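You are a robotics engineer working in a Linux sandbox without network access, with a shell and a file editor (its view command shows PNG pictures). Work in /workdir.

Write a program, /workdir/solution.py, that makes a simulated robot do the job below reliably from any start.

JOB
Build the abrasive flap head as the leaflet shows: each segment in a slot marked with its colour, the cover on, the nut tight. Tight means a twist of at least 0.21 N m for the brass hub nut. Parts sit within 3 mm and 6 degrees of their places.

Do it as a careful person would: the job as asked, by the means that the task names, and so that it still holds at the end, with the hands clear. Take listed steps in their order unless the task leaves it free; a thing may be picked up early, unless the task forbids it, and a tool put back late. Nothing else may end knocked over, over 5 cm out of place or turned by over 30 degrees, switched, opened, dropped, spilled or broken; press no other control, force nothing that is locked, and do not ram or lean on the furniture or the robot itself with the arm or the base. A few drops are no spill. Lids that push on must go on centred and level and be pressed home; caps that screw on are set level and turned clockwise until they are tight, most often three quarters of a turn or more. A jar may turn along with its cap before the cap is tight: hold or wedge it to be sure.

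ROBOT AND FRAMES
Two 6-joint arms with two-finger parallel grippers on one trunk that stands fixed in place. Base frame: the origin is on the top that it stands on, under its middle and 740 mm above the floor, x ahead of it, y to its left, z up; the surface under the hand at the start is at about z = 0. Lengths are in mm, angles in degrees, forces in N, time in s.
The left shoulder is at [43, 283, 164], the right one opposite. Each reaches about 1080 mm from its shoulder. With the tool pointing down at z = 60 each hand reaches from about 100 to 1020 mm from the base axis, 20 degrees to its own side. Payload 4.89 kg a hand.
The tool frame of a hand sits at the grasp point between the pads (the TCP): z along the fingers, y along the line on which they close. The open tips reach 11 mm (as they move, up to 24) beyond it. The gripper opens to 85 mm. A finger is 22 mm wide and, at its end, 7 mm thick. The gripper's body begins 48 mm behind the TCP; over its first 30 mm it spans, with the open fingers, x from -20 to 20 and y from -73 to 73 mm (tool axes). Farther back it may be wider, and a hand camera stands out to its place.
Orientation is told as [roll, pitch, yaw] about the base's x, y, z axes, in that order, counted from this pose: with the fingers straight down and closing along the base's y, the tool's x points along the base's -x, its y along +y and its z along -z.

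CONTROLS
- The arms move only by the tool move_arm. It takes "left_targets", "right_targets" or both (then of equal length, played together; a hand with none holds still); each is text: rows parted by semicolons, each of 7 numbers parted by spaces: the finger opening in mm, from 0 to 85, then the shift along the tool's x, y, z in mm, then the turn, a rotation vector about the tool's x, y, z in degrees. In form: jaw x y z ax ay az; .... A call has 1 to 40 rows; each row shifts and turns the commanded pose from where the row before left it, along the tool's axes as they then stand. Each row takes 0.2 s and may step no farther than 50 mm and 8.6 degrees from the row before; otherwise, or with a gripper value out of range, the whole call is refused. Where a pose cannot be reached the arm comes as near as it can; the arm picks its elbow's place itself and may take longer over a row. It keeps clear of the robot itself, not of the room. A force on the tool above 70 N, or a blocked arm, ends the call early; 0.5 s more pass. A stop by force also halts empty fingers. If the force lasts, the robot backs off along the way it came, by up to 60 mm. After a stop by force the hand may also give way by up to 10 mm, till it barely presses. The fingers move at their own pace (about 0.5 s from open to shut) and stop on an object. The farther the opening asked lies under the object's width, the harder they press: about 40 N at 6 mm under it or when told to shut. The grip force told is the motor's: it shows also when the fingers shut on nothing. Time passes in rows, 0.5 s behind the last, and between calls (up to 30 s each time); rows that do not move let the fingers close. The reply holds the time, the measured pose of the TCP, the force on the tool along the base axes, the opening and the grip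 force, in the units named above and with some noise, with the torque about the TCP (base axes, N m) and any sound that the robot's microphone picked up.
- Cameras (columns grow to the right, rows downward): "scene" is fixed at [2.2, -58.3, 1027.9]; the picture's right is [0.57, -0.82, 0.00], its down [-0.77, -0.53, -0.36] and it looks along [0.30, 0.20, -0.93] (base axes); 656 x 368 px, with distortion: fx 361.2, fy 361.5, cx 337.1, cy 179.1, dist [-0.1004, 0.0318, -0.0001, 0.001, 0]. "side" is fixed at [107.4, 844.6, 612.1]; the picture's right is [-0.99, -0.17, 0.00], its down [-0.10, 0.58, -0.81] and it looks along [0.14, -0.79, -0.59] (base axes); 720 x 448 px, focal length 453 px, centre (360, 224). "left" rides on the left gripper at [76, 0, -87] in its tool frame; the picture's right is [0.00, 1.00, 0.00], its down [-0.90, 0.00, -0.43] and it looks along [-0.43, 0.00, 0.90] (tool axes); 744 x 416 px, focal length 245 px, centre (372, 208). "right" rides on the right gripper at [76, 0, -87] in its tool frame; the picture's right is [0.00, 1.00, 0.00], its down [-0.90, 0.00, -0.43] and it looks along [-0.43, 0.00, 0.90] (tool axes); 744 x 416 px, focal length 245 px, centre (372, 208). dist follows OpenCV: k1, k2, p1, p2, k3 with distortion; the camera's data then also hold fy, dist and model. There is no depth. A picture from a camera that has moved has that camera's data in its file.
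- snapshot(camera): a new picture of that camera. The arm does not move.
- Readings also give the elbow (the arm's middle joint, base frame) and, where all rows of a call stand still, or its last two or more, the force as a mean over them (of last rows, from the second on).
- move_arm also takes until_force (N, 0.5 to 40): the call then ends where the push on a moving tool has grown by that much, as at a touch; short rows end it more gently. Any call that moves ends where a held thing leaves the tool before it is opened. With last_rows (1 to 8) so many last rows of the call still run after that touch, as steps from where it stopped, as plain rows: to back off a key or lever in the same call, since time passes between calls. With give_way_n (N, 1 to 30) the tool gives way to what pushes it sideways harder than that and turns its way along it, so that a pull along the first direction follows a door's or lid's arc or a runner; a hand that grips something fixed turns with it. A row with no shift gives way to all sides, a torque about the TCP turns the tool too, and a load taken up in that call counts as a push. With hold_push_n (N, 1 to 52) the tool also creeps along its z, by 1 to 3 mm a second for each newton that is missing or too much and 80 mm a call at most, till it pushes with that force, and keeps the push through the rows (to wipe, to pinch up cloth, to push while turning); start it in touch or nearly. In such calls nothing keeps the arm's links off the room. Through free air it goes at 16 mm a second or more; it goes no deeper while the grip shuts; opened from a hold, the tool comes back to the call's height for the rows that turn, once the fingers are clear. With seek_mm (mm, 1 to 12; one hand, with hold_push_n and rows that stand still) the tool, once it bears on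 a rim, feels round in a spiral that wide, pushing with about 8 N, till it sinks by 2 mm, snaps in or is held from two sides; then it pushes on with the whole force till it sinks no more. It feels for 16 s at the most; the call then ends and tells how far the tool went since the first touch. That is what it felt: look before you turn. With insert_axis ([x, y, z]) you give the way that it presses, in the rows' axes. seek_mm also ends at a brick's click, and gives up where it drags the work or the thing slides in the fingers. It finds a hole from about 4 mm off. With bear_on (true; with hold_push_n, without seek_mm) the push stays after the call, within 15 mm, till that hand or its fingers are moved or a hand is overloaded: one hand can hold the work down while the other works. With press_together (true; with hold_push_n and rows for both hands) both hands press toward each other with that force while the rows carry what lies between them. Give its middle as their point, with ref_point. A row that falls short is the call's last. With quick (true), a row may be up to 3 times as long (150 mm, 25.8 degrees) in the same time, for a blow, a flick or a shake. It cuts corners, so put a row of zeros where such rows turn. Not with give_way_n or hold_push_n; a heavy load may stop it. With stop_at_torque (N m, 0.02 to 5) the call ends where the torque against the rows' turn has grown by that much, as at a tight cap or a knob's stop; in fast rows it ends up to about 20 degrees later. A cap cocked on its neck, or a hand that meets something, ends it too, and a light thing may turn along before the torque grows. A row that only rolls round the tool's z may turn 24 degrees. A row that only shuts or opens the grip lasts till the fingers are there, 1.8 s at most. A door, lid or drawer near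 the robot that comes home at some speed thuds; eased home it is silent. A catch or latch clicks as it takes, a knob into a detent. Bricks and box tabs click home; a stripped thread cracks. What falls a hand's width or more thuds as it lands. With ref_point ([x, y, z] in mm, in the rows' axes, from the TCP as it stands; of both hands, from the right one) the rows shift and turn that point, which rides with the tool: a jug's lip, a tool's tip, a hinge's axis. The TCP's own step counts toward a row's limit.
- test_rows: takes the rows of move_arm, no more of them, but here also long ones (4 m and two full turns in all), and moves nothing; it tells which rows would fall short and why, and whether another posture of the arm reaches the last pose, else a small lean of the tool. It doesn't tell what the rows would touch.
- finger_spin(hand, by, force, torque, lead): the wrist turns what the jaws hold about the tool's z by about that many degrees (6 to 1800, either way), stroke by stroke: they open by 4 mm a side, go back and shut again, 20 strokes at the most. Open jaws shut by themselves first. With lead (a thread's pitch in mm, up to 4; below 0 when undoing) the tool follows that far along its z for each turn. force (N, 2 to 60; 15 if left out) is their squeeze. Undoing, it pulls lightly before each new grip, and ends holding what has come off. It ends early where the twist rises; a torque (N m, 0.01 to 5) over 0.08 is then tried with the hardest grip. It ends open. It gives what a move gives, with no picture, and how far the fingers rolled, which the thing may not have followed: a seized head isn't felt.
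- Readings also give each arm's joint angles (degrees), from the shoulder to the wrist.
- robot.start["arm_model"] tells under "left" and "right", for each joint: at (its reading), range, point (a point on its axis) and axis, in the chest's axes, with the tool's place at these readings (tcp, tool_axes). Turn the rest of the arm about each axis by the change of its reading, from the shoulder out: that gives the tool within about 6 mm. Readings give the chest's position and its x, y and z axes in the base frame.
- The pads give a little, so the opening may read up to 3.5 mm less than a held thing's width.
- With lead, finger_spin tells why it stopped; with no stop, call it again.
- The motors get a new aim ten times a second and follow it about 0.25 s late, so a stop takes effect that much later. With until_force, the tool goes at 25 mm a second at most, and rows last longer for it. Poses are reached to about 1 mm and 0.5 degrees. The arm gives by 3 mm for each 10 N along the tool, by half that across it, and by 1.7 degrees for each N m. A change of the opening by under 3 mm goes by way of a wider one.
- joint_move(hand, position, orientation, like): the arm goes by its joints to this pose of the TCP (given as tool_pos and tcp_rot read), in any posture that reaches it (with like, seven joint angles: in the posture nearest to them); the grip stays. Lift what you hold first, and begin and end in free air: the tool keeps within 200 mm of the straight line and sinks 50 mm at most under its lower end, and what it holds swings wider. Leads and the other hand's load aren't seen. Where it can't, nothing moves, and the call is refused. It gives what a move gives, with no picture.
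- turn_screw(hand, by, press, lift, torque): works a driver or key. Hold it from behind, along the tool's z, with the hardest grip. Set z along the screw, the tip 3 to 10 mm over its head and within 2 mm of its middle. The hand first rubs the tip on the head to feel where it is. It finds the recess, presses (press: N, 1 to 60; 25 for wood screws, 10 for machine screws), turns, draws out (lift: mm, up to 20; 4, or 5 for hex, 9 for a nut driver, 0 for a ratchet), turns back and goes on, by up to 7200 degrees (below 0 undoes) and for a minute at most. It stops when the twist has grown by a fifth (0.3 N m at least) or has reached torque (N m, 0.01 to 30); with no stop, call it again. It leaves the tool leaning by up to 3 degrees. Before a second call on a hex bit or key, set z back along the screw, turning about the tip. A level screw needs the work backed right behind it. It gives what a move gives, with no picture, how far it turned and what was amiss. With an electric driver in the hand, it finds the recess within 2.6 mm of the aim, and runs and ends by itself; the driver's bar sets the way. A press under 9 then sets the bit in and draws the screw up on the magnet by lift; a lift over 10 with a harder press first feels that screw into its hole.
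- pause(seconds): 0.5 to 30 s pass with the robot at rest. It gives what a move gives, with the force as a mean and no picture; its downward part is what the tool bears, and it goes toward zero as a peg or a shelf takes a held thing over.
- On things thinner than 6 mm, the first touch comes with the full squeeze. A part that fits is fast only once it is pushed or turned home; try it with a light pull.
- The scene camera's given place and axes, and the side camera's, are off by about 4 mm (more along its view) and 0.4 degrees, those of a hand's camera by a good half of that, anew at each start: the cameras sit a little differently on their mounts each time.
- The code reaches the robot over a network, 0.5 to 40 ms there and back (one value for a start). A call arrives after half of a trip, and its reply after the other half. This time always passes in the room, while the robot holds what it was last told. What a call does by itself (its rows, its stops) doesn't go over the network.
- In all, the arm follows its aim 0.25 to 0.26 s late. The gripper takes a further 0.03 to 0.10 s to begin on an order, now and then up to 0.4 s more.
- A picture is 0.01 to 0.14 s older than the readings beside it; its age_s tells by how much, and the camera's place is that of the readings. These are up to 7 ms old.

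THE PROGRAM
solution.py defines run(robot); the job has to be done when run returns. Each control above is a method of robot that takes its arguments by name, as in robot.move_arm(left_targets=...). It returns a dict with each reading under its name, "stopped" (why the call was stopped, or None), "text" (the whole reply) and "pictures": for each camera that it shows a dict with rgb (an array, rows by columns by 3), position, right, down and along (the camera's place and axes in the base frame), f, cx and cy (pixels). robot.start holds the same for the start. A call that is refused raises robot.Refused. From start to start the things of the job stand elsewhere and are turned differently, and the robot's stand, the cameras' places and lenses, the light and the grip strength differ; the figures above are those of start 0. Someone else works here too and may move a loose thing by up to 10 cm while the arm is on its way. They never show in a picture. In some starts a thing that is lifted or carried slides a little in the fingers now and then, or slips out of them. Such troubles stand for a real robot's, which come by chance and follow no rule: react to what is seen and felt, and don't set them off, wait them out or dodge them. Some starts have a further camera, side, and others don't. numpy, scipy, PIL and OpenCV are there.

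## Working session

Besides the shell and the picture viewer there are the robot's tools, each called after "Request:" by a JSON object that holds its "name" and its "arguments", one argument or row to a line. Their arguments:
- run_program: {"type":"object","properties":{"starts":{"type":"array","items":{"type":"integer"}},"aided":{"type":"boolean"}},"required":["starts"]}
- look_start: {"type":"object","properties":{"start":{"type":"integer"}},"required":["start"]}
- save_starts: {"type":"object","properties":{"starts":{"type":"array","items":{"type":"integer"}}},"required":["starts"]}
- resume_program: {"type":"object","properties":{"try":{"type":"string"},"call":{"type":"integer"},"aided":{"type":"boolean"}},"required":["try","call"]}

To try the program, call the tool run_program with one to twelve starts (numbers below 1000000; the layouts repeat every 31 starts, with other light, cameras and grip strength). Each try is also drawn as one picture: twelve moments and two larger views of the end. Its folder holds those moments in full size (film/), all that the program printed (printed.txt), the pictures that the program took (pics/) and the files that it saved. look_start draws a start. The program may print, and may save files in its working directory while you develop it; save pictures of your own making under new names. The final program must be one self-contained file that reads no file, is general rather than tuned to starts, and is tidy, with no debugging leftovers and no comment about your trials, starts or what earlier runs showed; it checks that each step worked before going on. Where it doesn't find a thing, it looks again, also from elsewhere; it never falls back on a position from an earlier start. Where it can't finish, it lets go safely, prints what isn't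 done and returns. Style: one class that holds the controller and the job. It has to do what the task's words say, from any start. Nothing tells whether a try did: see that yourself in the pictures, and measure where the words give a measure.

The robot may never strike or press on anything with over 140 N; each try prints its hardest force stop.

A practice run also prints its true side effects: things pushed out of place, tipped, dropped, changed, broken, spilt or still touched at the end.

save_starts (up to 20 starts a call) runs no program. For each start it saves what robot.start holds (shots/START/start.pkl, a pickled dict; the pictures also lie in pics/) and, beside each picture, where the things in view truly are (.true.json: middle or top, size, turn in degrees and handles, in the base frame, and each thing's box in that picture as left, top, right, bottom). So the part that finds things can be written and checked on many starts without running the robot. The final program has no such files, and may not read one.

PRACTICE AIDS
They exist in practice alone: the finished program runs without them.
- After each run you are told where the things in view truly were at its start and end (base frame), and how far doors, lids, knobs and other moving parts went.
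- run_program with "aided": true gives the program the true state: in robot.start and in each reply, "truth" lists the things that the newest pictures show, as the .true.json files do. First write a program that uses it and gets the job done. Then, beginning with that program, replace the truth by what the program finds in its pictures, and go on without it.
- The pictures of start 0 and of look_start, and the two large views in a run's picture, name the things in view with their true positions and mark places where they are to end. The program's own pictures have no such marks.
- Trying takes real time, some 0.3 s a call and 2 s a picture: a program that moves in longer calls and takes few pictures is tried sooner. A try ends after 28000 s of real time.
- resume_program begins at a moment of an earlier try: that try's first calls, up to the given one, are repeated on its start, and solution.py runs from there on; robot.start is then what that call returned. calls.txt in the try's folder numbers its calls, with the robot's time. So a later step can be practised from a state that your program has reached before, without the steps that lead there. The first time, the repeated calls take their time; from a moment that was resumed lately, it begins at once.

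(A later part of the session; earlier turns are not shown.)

```bash
cd /workdir && cat build.sh && wc -l src/*.py
```

```text
#!/bin/bash
# ./build.sh -> final ; ./build.sh dev/x.py -> with dev tail
cd /workdir; cat src/[a-y]_*.py > solution.py; if [ -n "$1" ]; then cat "$@" >> solution.py; else cat src/z_*.py >> solution.py; fi; python3 -m py_compile solution.py
  117 src/a_head.py
  311 src/b_vision.py
   30 src/c_init.py
  186 src/d_kin.py
   85 src/e_move.py
  113 src/f_see.py
  192 src/g_find.py
  218 src/h_hold.py
  182 src/i_job.py
    4 src/z_run.py
 1438 total
```

```bash
cd /workdir && cat src/a_head.py src/b_vision.py
```

```text
"""Builds the abrasive flap head: red, green and blue segments, then the cover, then the nut.

Lengths are in mm, angles in degrees, poses are 4 x 4 matrices in the base frame.
A segment's frame sits in the middle of its flaps: x runs from the bead to the flaps' tips,
y through their thickness, z from the chamfered end of the bead to its square end.
The frames of the hub, the cover and the nut sit in the middle of their undersides.
"""
from itertools import product
from types import SimpleNamespace as Record

import cv2
import numpy as np
from scipy.ndimage import gaussian_filter1d
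from scipy.sparse.csgraph import dijkstra
from scipy.spatial.transform import Rotation

# The robot.
UP = np.array([0.0, 0.0, 1.0])
TOOL_DOWN = np.diag([-1.0, 1.0, -1.0, 1.0])
SIDE = {"left": -1, "right": 1}
OTHER = {"left": "right", "right": "left"}
UPPER_ARM, FOREARM, WRIST_OFFSET, WRIST_LINK, TOOL_LENGTH = 425.0, 392.0, 134.0, 100.0, 242.0
TABLE = np.array([(-110.0, -660.0), (640.0, 660.0)])  # two corners of the area in which things are sought
TRAVEL_HEIGHT = 92.0  # whatever stands on the table is lower, but for the leaflet

# The parts.
COLOURS = ("red", "green", "blue")  # in the leaflet's order, and that of the marks round the hub
SLOTS = 9
PLATE_TOP, HUB_TOP, STUD_TOP = 10.0, 50.0, 80.0
SLOT_RADIUS = 22.5
HALF_FLAP = np.array([15.9, 6.0, 19.5])
BEAD_X = -31.0
COVER_HEIGHT, NUT_HEIGHT, THREAD_PITCH = 16.0, 18.0, 1.25
NUT_SEAT = HUB_TOP + COVER_HEIGHT
LEAFLET_WIDTH, LEAFLET_HEIGHT, LEAFLET_LEAN = 420.0, 297.0, 27.0


def unit(v):
    return v / np.maximum(np.linalg.norm(v, axis=-1, keepdims=True), 1e-9)


def dot(a, b):
    return (a * b).sum(-1)


def shift(x=0.0, y=0.0, z=0.0):
    pose = np.eye(4)
    pose[:3, 3] = x, y, z
    return pose


def turn(x=0.0, y=0.0, z=0.0):
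    """The pose of a rotation vector."""
    pose = np.eye(4)
    pose[:3, :3] = cv2.Rodrigues(np.radians([x, y, z], dtype=float))[0]
    return pose


def turn_between(a, b):
    """The rotation vector from pose a to pose b, in the axes of a."""
    return Rotation.from_matrix(a[:3, :3].T @ b[:3, :3]).as_rotvec(degrees=True)


def relative(a, b):
    """Pose b in the frame of pose a."""
    return np.linalg.solve(a, b)


def place(pose, points):
    return np.asarray(points, float) @ pose[:3, :3].T + pose[:3, 3]


def distance(a, b):
    return float(np.linalg.norm(a[:3, 3] - b[:3, 3]))


def heading(pose):
    return float(np.degrees(np.arctan2(pose[1, 0], pose[0, 0])))


def tilt(axis):
    """The angle between a unit vector and the vertical."""
    return float(np.degrees(np.arccos(np.clip(axis[2], -1, 1))))


def raised(pose, height):
    return shift(z=height) @ pose


def straight(a, b, step=45.0, angle=8.0):
    """Evenly spaced poses from a (left out) to b."""
    rotation = turn_between(a, b)
    count = max(1, int(np.ceil(distance(a, b) / step)), int(np.ceil(np.linalg.norm(rotation) / angle)))
    return [shift(*(b[:3, 3] - a[:3, 3]) * t) @ a @ turn(*rotation * t) for t in np.arange(1, count + 1) / count]


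def tip_reach(jaw):
    """How far the fingertips reach beyond the TCP at this opening."""
    return float(np.interp(jaw, [0, 12, 30, 50, 65, 85], [24.0, 24.4, 23.5, 21.1, 17.7, 11.0]))


def box_distance(points, pose, half):
    excess = np.abs((points - pose[:3, 3]) @ pose[:3, :3]) - half
    return np.linalg.norm(np.maximum(excess, 0), axis=-1) + np.minimum(excess.max(-1), 0)


def cylinder_distance(points, pose, radius, height):
    local = (points - pose[:3, 3]) @ pose[:3, :3]
    out = np.hypot(local[..., 0], local[..., 1]) - radius
    over = np.abs(local[..., 2] - height / 2) - height / 2
    return np.hypot(np.maximum(out, 0), np.maximum(over, 0)) + np.minimum(np.maximum(out, over), 0)


def capsule_distance(points, a, b, radius):
    along = np.clip(dot(points - a, b - a) / dot(b - a, b - a), 0, 1)
    return np.linalg.norm(points - a - along[..., None] * (b - a), axis=-1) - radius

def prism(corners, low, high):
    """A convex body: its corners counter-clockwise, first below and then above."""
    return np.array([(x, y, z) for z in (low, high) for x, y in corners])


def box(half, x=0.0, z=0.0):
    return prism([(-1, 1), (-1, -1), (1, -1), (1, 1)], -1.0, 1.0) * half + (x, 0, z)


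def ring(radius, height, count):
    angles = np.linspace(0, 2 * np.pi, count, endpoint=False)
    return np.column_stack([radius * np.cos(angles), radius * np.sin(angles), np.full(count, height)])


def cylinder(radius, low, high, x=0.0, count=36):
    return prism(ring(radius / np.cos(np.pi / count), 0, count)[:, :2] + (x, 0), low, high)


def slot_frame(slot):
    return turn(z=360 / SLOTS * slot)


def seat(slot):
    """Where a segment belongs, in the hub's frame."""
    return slot_frame(slot) @ shift(SLOT_RADIUS - BEAD_X, 0, PLATE_TOP + HALF_FLAP[2])


def colour_of(slot):
    return COLOURS[slot % len(COLOURS)]


MAST_PLATE = shift(-26, 0, 94), (99, 28, 10)

# The looks of the parts: convex bodies, each with the layer of a view in which it stands out.
FLAP = prism([(-15.9, 6), (-15.9, -6), (14.9, -6), (15.9, -2), (15.9, 2), (14.9, 6)], -19.5, 19.5)
FLAP_TOP = prism(FLAP[:6, :2], 19.5, 19.5)
HOLDER = [box((2, 5, 19.5), x=-17.9), box((4, 1.5, 19.5), x=-24), cylinder(3.2, -19.5, 19.5, BEAD_X, 16)]
LOOKS = {colour: [(colour, FLAP)] for colour in COLOURS}
LOOKS["cover"] = [("light", cylinder(28.8, 4, 4)), ("dark", cylinder(4.5, COVER_HEIGHT, COVER_HEIGHT, count=12))]
LOOKS["nut"] = [("nut", cylinder(15.4, NUT_HEIGHT, NUT_HEIGHT)), ("dark", cylinder(4.3, NUT_HEIGHT, NUT_HEIGHT, count=12))]
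HUES = {"red": (-15, 13, 0.42), "green": (100, 140, 0.3), "blue": (208, 235, 0.40),  # from, to, least saturation
        "wood": (16, 36, 0.24)}
CONTRAST = {"red": 8, "green": 8, "blue": 8, "light": 20, "ratio": 10, "nut": 14}  # what counts as a clear step in a layer
ON_TABLE = np.array([10, 10, 0.01, 0.01, 0.01, 10])  # how far a fit may shift and turn a thing, along its own axes
FREE = np.full(6, 10.0)
WIDE = (6, 6, 4, 4, 3, 2, 1.5)  # how far, in pixels, the rounds of a fit from a rough guess seek their edges

# Gripping: for the round parts the height of the grip, their width there, and how low the fingertips may go.
ROUND_GRIPS = {"cover": (13.0, 25.0, 5.2), "nut": (9.0, 32.0, 2.0)}
# Putting on: how far above its place a part meets the rim of its fit, and below which height it has gone in.
ENTRIES = {**dict.fromkeys(COLOURS, (HUB_TOP - PLATE_TOP, 15.0)), "cover": (STUD_TOP - HUB_TOP, 15.0), "nut": (STUD_TOP - NUT_SEAT, 10.0)}
NUT_GRIP_HEIGHT = 26.0  # of the TCP above the nut's underside
TIGHT_TORQUE = 0.32  # N m; the job asks for 0.21
MOST_GOES = 14  # at one step
NO_LOAD = np.zeros((0, 4))
LOAD_SPHERES = {colour: np.array(list(product((-27, -9, 9), [0], (-12, 0, 12), [9.0]))) for colour in COLOURS}
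LOAD_SPHERES.update(cover=np.insert(ring(24, 4, 12), 3, 6, axis=1), nut=np.insert(ring(8, 9, 6), 3, 10, axis=1))


def project(view, points):
    local = (np.asarray(points, float) - view.camera[:3, 3]) @ view.camera[:3, :3]
    return local[..., :2] / np.maximum(local[..., 2:], 5) * view.focal + view.centre


def back_project(view, pixels, height):
    """Where the rays through the pixels meet a level plane."""
    rays = np.insert((pixels - view.centre) / view.focal, 2, 1, axis=-1) @ view.camera[:3, :3].T
    return view.camera[:3, 3] + rays * (height - view.camera[2, 3]) / np.minimum(rays[..., 2:], -1e-3)


def sample(image, pixels, outside=0.0, method=cv2.INTER_LINEAR):
    if not pixels.size:
        return np.zeros(pixels.shape[:-1])
    grid = np.float32(pixels).reshape(-1, pixels.shape[-2], 2)
    return cv2.remap(image, grid, None, method, borderValue=outside).reshape(pixels.shape[:-1])


def paint(view, bodies, canvas=None, value=1):
    """Draws the silhouettes of convex bodies."""
    canvas = np.zeros(view.size, np.uint8) if canvas is None else canvas
    for body in bodies:
        depths = (body - view.camera[:3, 3]) @ view.camera[:3, 2] - 20
        ahead = depths > 0
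        if ahead.any():
            share = depths[ahead, None] / (depths[ahead, None] - depths[~ahead])
            cut = body[ahead, None] + share[..., None] * (body[~ahead] - body[ahead, None])
            pixels = project(view, np.vstack([body[ahead], cut.reshape(-1, 3)]))
            cv2.fillConvexPoly(canvas, cv2.convexHull(np.int32(pixels * 16)), value, shift=4)
    return canvas


def unhidden(view, pixels):
    return sample(view.hidden, pixels, 1.0, cv2.INTER_NEAREST) == 0


def develop(view, rgb):
    """Adds a white-balanced picture to a view, as layers for finding edges and as masks of the colours."""
    red, green, blue = cv2.split(rgb)
    light, yellow = (red + green + blue) / 3, np.maximum(np.minimum(red, green) - blue, 0)
    view.layers = {"red": red - light, "green": green - light, "blue": blue - light, "light": light / 3, "dark": -light / 3,
                   "wood": yellow, "nut": (yellow + np.maximum(light - 110, 0)) / 2, "ratio": 40 * np.log(light + 10)}
    hue, saturation, value = cv2.split(cv2.cvtColor(cv2.GaussianBlur(rgb, (0, 0), 0.7), cv2.COLOR_RGB2HSV))
    view.masks = {kind: np.uint8(((hue - low) % 360 < high - low) & (saturation > least) & (saturation * value > 7))
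                  for kind, (low, high, least) in HUES.items()}


def outline(view, bodies, first_side=True):
    """Points round the faces of prisms that a view shows, with their outward normals in the picture and their weights.

    The first side can be left out: on the flaps it is covered by their black holder.
    """
    edges = []
    for body in bodies:
        low, high = np.split(body, 2)
        next_low, next_high = np.roll(low, -1, axis=0), np.roll(high, -1, axis=0)
        up, eye = np.cross(low[1] - low[0], low[2] - low[1]), view.camera[:3, 3]
        top, bottom = up @ (eye - high[0]) > 0, up @ (eye - low[0]) < 0
        sides = dot(np.cross(next_low - low, up), eye - low) > 0
        sides[0] &= first_side
        for a, b, left, right in ((high, next_high, top, sides), (low, next_low, sides, bottom), (high, low, sides, np.roll(sides, 1))):
            edges += [np.stack([a, b], 1)[left & ~right], np.stack([b, a], 1)[right & ~left]]
    edges = np.concatenate(edges)
    runs = np.diff(project(view, edges), axis=1)[:, 0]
    lengths = np.hypot(*runs.T)
    counts = np.clip(lengths // 4, 1, 24).astype(int)
    edge = np.repeat(np.arange(len(edges)), counts)
    along = ((np.arange(len(edge)) - (counts.cumsum() - counts)[edge] + 0.75) / (counts[edge] + 0.5))[:, None]
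    return (1 - along) * edges[edge, 0] + along * edges[edge, 1], unit(runs[edge, ::-1] * (-1, 1)), np.minimum(lengths[edge] / 4, 1)


def find_edges(layer, pixels, normals, reach):
    """How far along each normal the layer falls most steeply, and how steeply (0 where it has no edge)."""
    steps = np.arange(-reach - 2, reach + 2.1, 0.5)
    profiles = sample(layer, pixels[:, None] + steps[:, None] * normals[:, None], method=cv2.INTER_CUBIC)
    slopes = -2 * gaussian_filter1d(profiles, 1.5, order=1, mode="nearest")
    peak = slopes[:, 4:-4].argmax(1) + 4
    before, top, after = (slopes[np.arange(len(peak)), peak + k] for k in (-1, 0, 1))
    offsets = steps[peak] + np.clip((after - before) / np.maximum(4 * (2 * top - before - after), 1e-6), -0.5, 0.5)
    return offsets, np.where((top >= before) & (top >= after), np.maximum(top, 0), 0)


def levers(frame, points, gradients):
    """How quantities with these gradients at the points change as the points shift and turn with a frame."""
    return np.hstack([gradients @ frame[:3, :3], np.radians(np.cross(points - frame[:3, 3], gradients)) @ frame[:3, :3]])


def fit(views, pose, looks, freedom, reaches=(4, 3, 2, 1.5, 1.5), camera_freedom=(1e-3,) * 6):
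    """Moves a model till its outlines lie on the edges in the views. Gives the pose and the share of outline that fits.

    With camera_freedom, the cameras of the views move too, all alike on their mount.
    """
    layers = sorted({layer for layer, _ in looks})
    groups = list(product(views, layers))  # each has an unknown of its own: how much the blur widens its shapes
    stiffness = (0.5 / np.concatenate([freedom, camera_freedom, np.full(len(groups), 0.2)])) ** 2
    moved, share = np.zeros(len(stiffness)), 0.0
    for reach in reaches:
        table = []
        for group, (view, layer) in enumerate(groups):
            points, normals, weights = outline(view, [place(pose, body) for name, body in looks if name == layer], layer not in COLOURS)
            pixels = project(view, points)
            offsets, slopes = find_edges(view.layers[layer], pixels, normals, reach)
            depths = np.maximum((points - view.camera[:3, 3]) @ view.camera[:3, 2], 5)
            gradients = np.column_stack([normals * view.focal, -dot(normals, pixels - view.centre)])
            gradients = gradients @ view.camera[:3, :3].T / depths[:, None]
            rows = np.hstack([levers(pose, points, gradients), -levers(view.camera, points, gradients),
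                              np.eye(len(groups))[[group] * len(points)]])
            table.append((rows, offsets, weights * unhidden(view, pixels), slopes ** 4 / (slopes ** 4 + 1.5)))
        rows, offsets, weights, trust = (np.concatenate(column) for column in zip(*table))
        step = np.zeros(len(moved))
        for scale in reach * np.array([1, 0.5, 0.3, 0.25]):
            weighted = rows.T * (weights * trust / (1 + ((offsets - rows @ step) / scale) ** 2))
            step = np.linalg.solve(weighted @ rows + np.diag(stiffness), weighted @ offsets - stiffness * moved)
        moved[:12] += step[:12]
        pose = pose @ shift(*step[:3]) @ turn(*step[3:6])
        for view in views:
            view.camera = view.camera @ shift(*step[6:9]) @ turn(*step[9:12])
        share = (weights * trust)[np.abs(offsets - rows @ step) < 0.8].sum() / (weights.sum() + 1)
    return pose, float(share)


def overhead(view, image, corner, shape, cell, height, outside=np.nan):
    """An image of a view laid on a level grid, with rows along x and columns along y."""
    points = np.dstack([*(np.indices(shape) * cell + np.reshape(corner, (2, 1, 1))), np.full(shape, height)])
    pixels = project(view, points)
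    return np.where(unhidden(view, pixels), sample(image, pixels), outside)


def search(views, pattern, headings, cell):
    """Slides a pattern over the table. Gives the pose where it matches best, and how well (1 at the most).

    The pattern lists (layer, point, other point) where the layer is to be higher at the point than at the other.
    """
    rim = int(max(np.hypot(*point[:2]) for _, *pair in pattern for point in pair) / cell) + 2
    size = np.int32((TABLE[1] - TABLE[0]) / cell)
    planes = {(layer, round(point[2])) for layer, *pair in pattern for point in pair}
    maps = {(layer, z): np.float32([overhead(view, view.layers[layer], TABLE[0] - rim * cell, size + 2 * rim, cell, z)
                                    for view in views]) for layer, z in planes}
    best = (None, -1.0)
    for angle in headings:
        rotation = turn(z=angle)

        def window(layer, point):
            row, column = np.int32(np.round(place(rotation, point)[:2] / cell)) + rim
            return maps[layer, round(point[2])][:, row:row + size[0], column:column + size[1]]

        total, count = np.zeros(size, np.float32), np.zeros(size, np.float32)
        for layer, high, low in pattern:
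            contrast = np.clip((window(layer, high) - window(layer, low)) / CONTRAST[layer], -1, 1)
            total += np.nansum(contrast, axis=0)
            count += np.isfinite(contrast).sum(0)
        scores = total / np.maximum(count, 0.8 * len(pattern))
        if scores.max() > best[1]:
            spot = TABLE[0] + cell * np.array(np.unravel_index(cv2.blur(scores, (3, 3)).argmax(), scores.shape))
            best = shift(*spot) @ rotation, float(scores.max())
    return best


def patches(view, kind, clutter):
    """Roughly where on the table the view shows patches of a kind's colour that have the size of a part."""
    mask = cv2.morphologyEx(view.masks[kind] & ~view.hidden & ~clutter, cv2.MORPH_CLOSE, np.ones((3, 3), np.uint8))
    stats, middles = cv2.connectedComponentsWithStats(mask)[2:]
    spots = back_project(view, middles[1:], 18)
    areas = stats[1:, cv2.CC_STAT_AREA] * ((spots - view.camera[:3, 3]) @ view.camera[:3, 2] / view.focal) ** 2
    on_table = (spots[:, :2] == np.clip(spots[:, :2], *TABLE)).all(1)
    return [spots[i] for i in np.argsort(-areas) if on_table[i] and 150 < areas[i] < 6000]


def overlap(views, colour, pose):
    """How well the coloured silhouette of a segment agrees with what the views show in and round it, from 0 to 1."""
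    shares = []
    for view in views:
        middle = np.int32(np.clip(project(view, pose[:3, 3]), 0, view.size[::-1]))
        half = int(40 * view.focal / distance(view.camera, pose)) + 1
        window = tuple(slice(max(0, at - half), at + half) for at in middle[::-1])
        model = paint(view, [place(pose, FLAP)])
        near = cv2.dilate(model[window], np.ones((half // 2 | 1,) * 2, np.uint8)) & ~view.hidden[window]
        if relative(pose, view.camera)[0, 3] < -HALF_FLAP[0]:
            paint(view, [place(pose, body) for body in HOLDER], model, 0)
        model, mask = model[window] & near, view.masks[colour][window] & near
        shares.append((model & mask).sum() / max((model | mask).sum(), 1))
    return float(np.mean(shares))


def edge_strength(view, points, normals, reach=1.0):
    """How clear an edge in brightness lies at each point, from 0 to 1."""
    pixels = project(view, points)
    slopes = np.maximum(*(find_edges(view.layers["ratio"], pixels, side * normals, reach)[1] for side in (-1, 1)))
    return slopes / (slopes + 2) * unhidden(view, pixels)


def holder_evidence(views, colour, pose):
    """How clearly the views show the black holder of a segment in this pose."""
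    total = 100 * overlap(views, colour, pose)
    for view in views:
        points, normals, weights = outline(view, [place(pose, body) for body in HOLDER])
        pixels, square = project(view, points), np.ones((5, 5), np.uint8)
        flaps = cv2.dilate(paint(view, [place(pose, FLAP)], view.masks[colour].copy()), square)
        inner = cv2.erode(paint(view, [place(pose, body) for body in HOLDER]), square)
        tinted = np.maximum.reduce(list(view.masks.values()))
        evidence = np.where(sample(inner, pixels), (sample(view.layers["light"], pixels) < 8) / 2 - sample(tinted, pixels),
                            edge_strength(view, points, normals) - 0.25)
        total += (weights * (sample(flaps, pixels) == 0) * unhidden(view, pixels)) @ evidence
    return total


def refit_segment(views, colour, pose):
    """Fits a segment anew, flat on the table where the views agree with that."""
    pose, share = fit(views, pose, LOOKS[colour], FREE)
    axis = np.abs(pose[2, :3]).argmax()
    up = pose[:3, axis] * np.sign(pose[2, axis])
    if tilt(up) > 8 or abs(pose[2, 3] - HALF_FLAP[axis]) > 5:
        return pose
    flat = shift(*pose[:2, 3], HALF_FLAP[axis]) @ turn(*unit(np.cross(up, UP)) * tilt(up)) @ shift(*-pose[:3, 3]) @ pose
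    flat, flat_share = fit(views, flat, LOOKS[colour], sliding(flat), (3, 2, 1.5, 1.5))
    return flat if flat_share > share - 0.15 or tilt(up) < 3.5 else pose


def sliding(pose):
    """The freedom of a thing that stays level."""
    vertical = np.abs(pose[2, :3]) == np.abs(pose[2, :3]).max()
    return np.where([*~vertical, *vertical], 10, 0.001)


def chamfer_evidence(view, pose):
    """Positive where a view of a lying segment shows the bead's chamfer at the end that the pose has it."""
    arc = ring(3.2, 0, 72)
    arc = arc[unit(arc) @ unit(relative(pose, view.camera)[:3, 3] - (BEAD_X, 0, 0)) > 0.35] + (BEAD_X, 0, 0)
    steps = []
    for end in (-1, 1):
        inner, outer = (sample(view.layers["ratio"], project(view, place(pose, arc + end * z * UP))) for z in (17.3, 18.6))
        steps.append(np.abs(gaussian_filter1d(outer - inner, 1.5)).mean())
    return float(np.log(steps[0] / steps[1]))


def find_segment(views, colour, spots):
    """The pose of the segment that the views show toward these spots, one for each, and how well it fits (1 at best)."""
    across = [np.eye(3) - np.outer(*[unit(spot - view.camera[:3, 3])] * 2) for view, spot in zip(views, spots)]
    trials = []
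    for attitude, height in ((np.eye(4), 19.5), (np.eye(4), 30), (turn(x=90), 8), (turn(x=45), 18), (turn(x=-45), 18), (turn(y=90), 16)):
        middle = np.linalg.solve(sum(across) + np.outer(UP, UP), sum(map(np.dot, across, spots)) + UP * height)
        pose = max((shift(*middle) @ turn(z=angle) @ attitude for angle in range(0, 360, 12)),
                   key=lambda option: overlap(views, colour, option))
        for option in (pose, pose @ turn(z=180)):
            option, share = fit(views, option, LOOKS[colour], 2 * FREE, WIDE)
            trials.append(((share + 2 * overlap(views, colour, option)) / 3, option))
    quality, pose = max(trials, key=lambda trial: trial[0])
    pose = pose if pose[2, 2] > 0 else pose @ turn(x=180)
    options = [refit_segment(views, colour, option) for option in (pose, pose @ turn(z=180))]
    return max(options, key=lambda option: holder_evidence(views, colour, option)), quality
```

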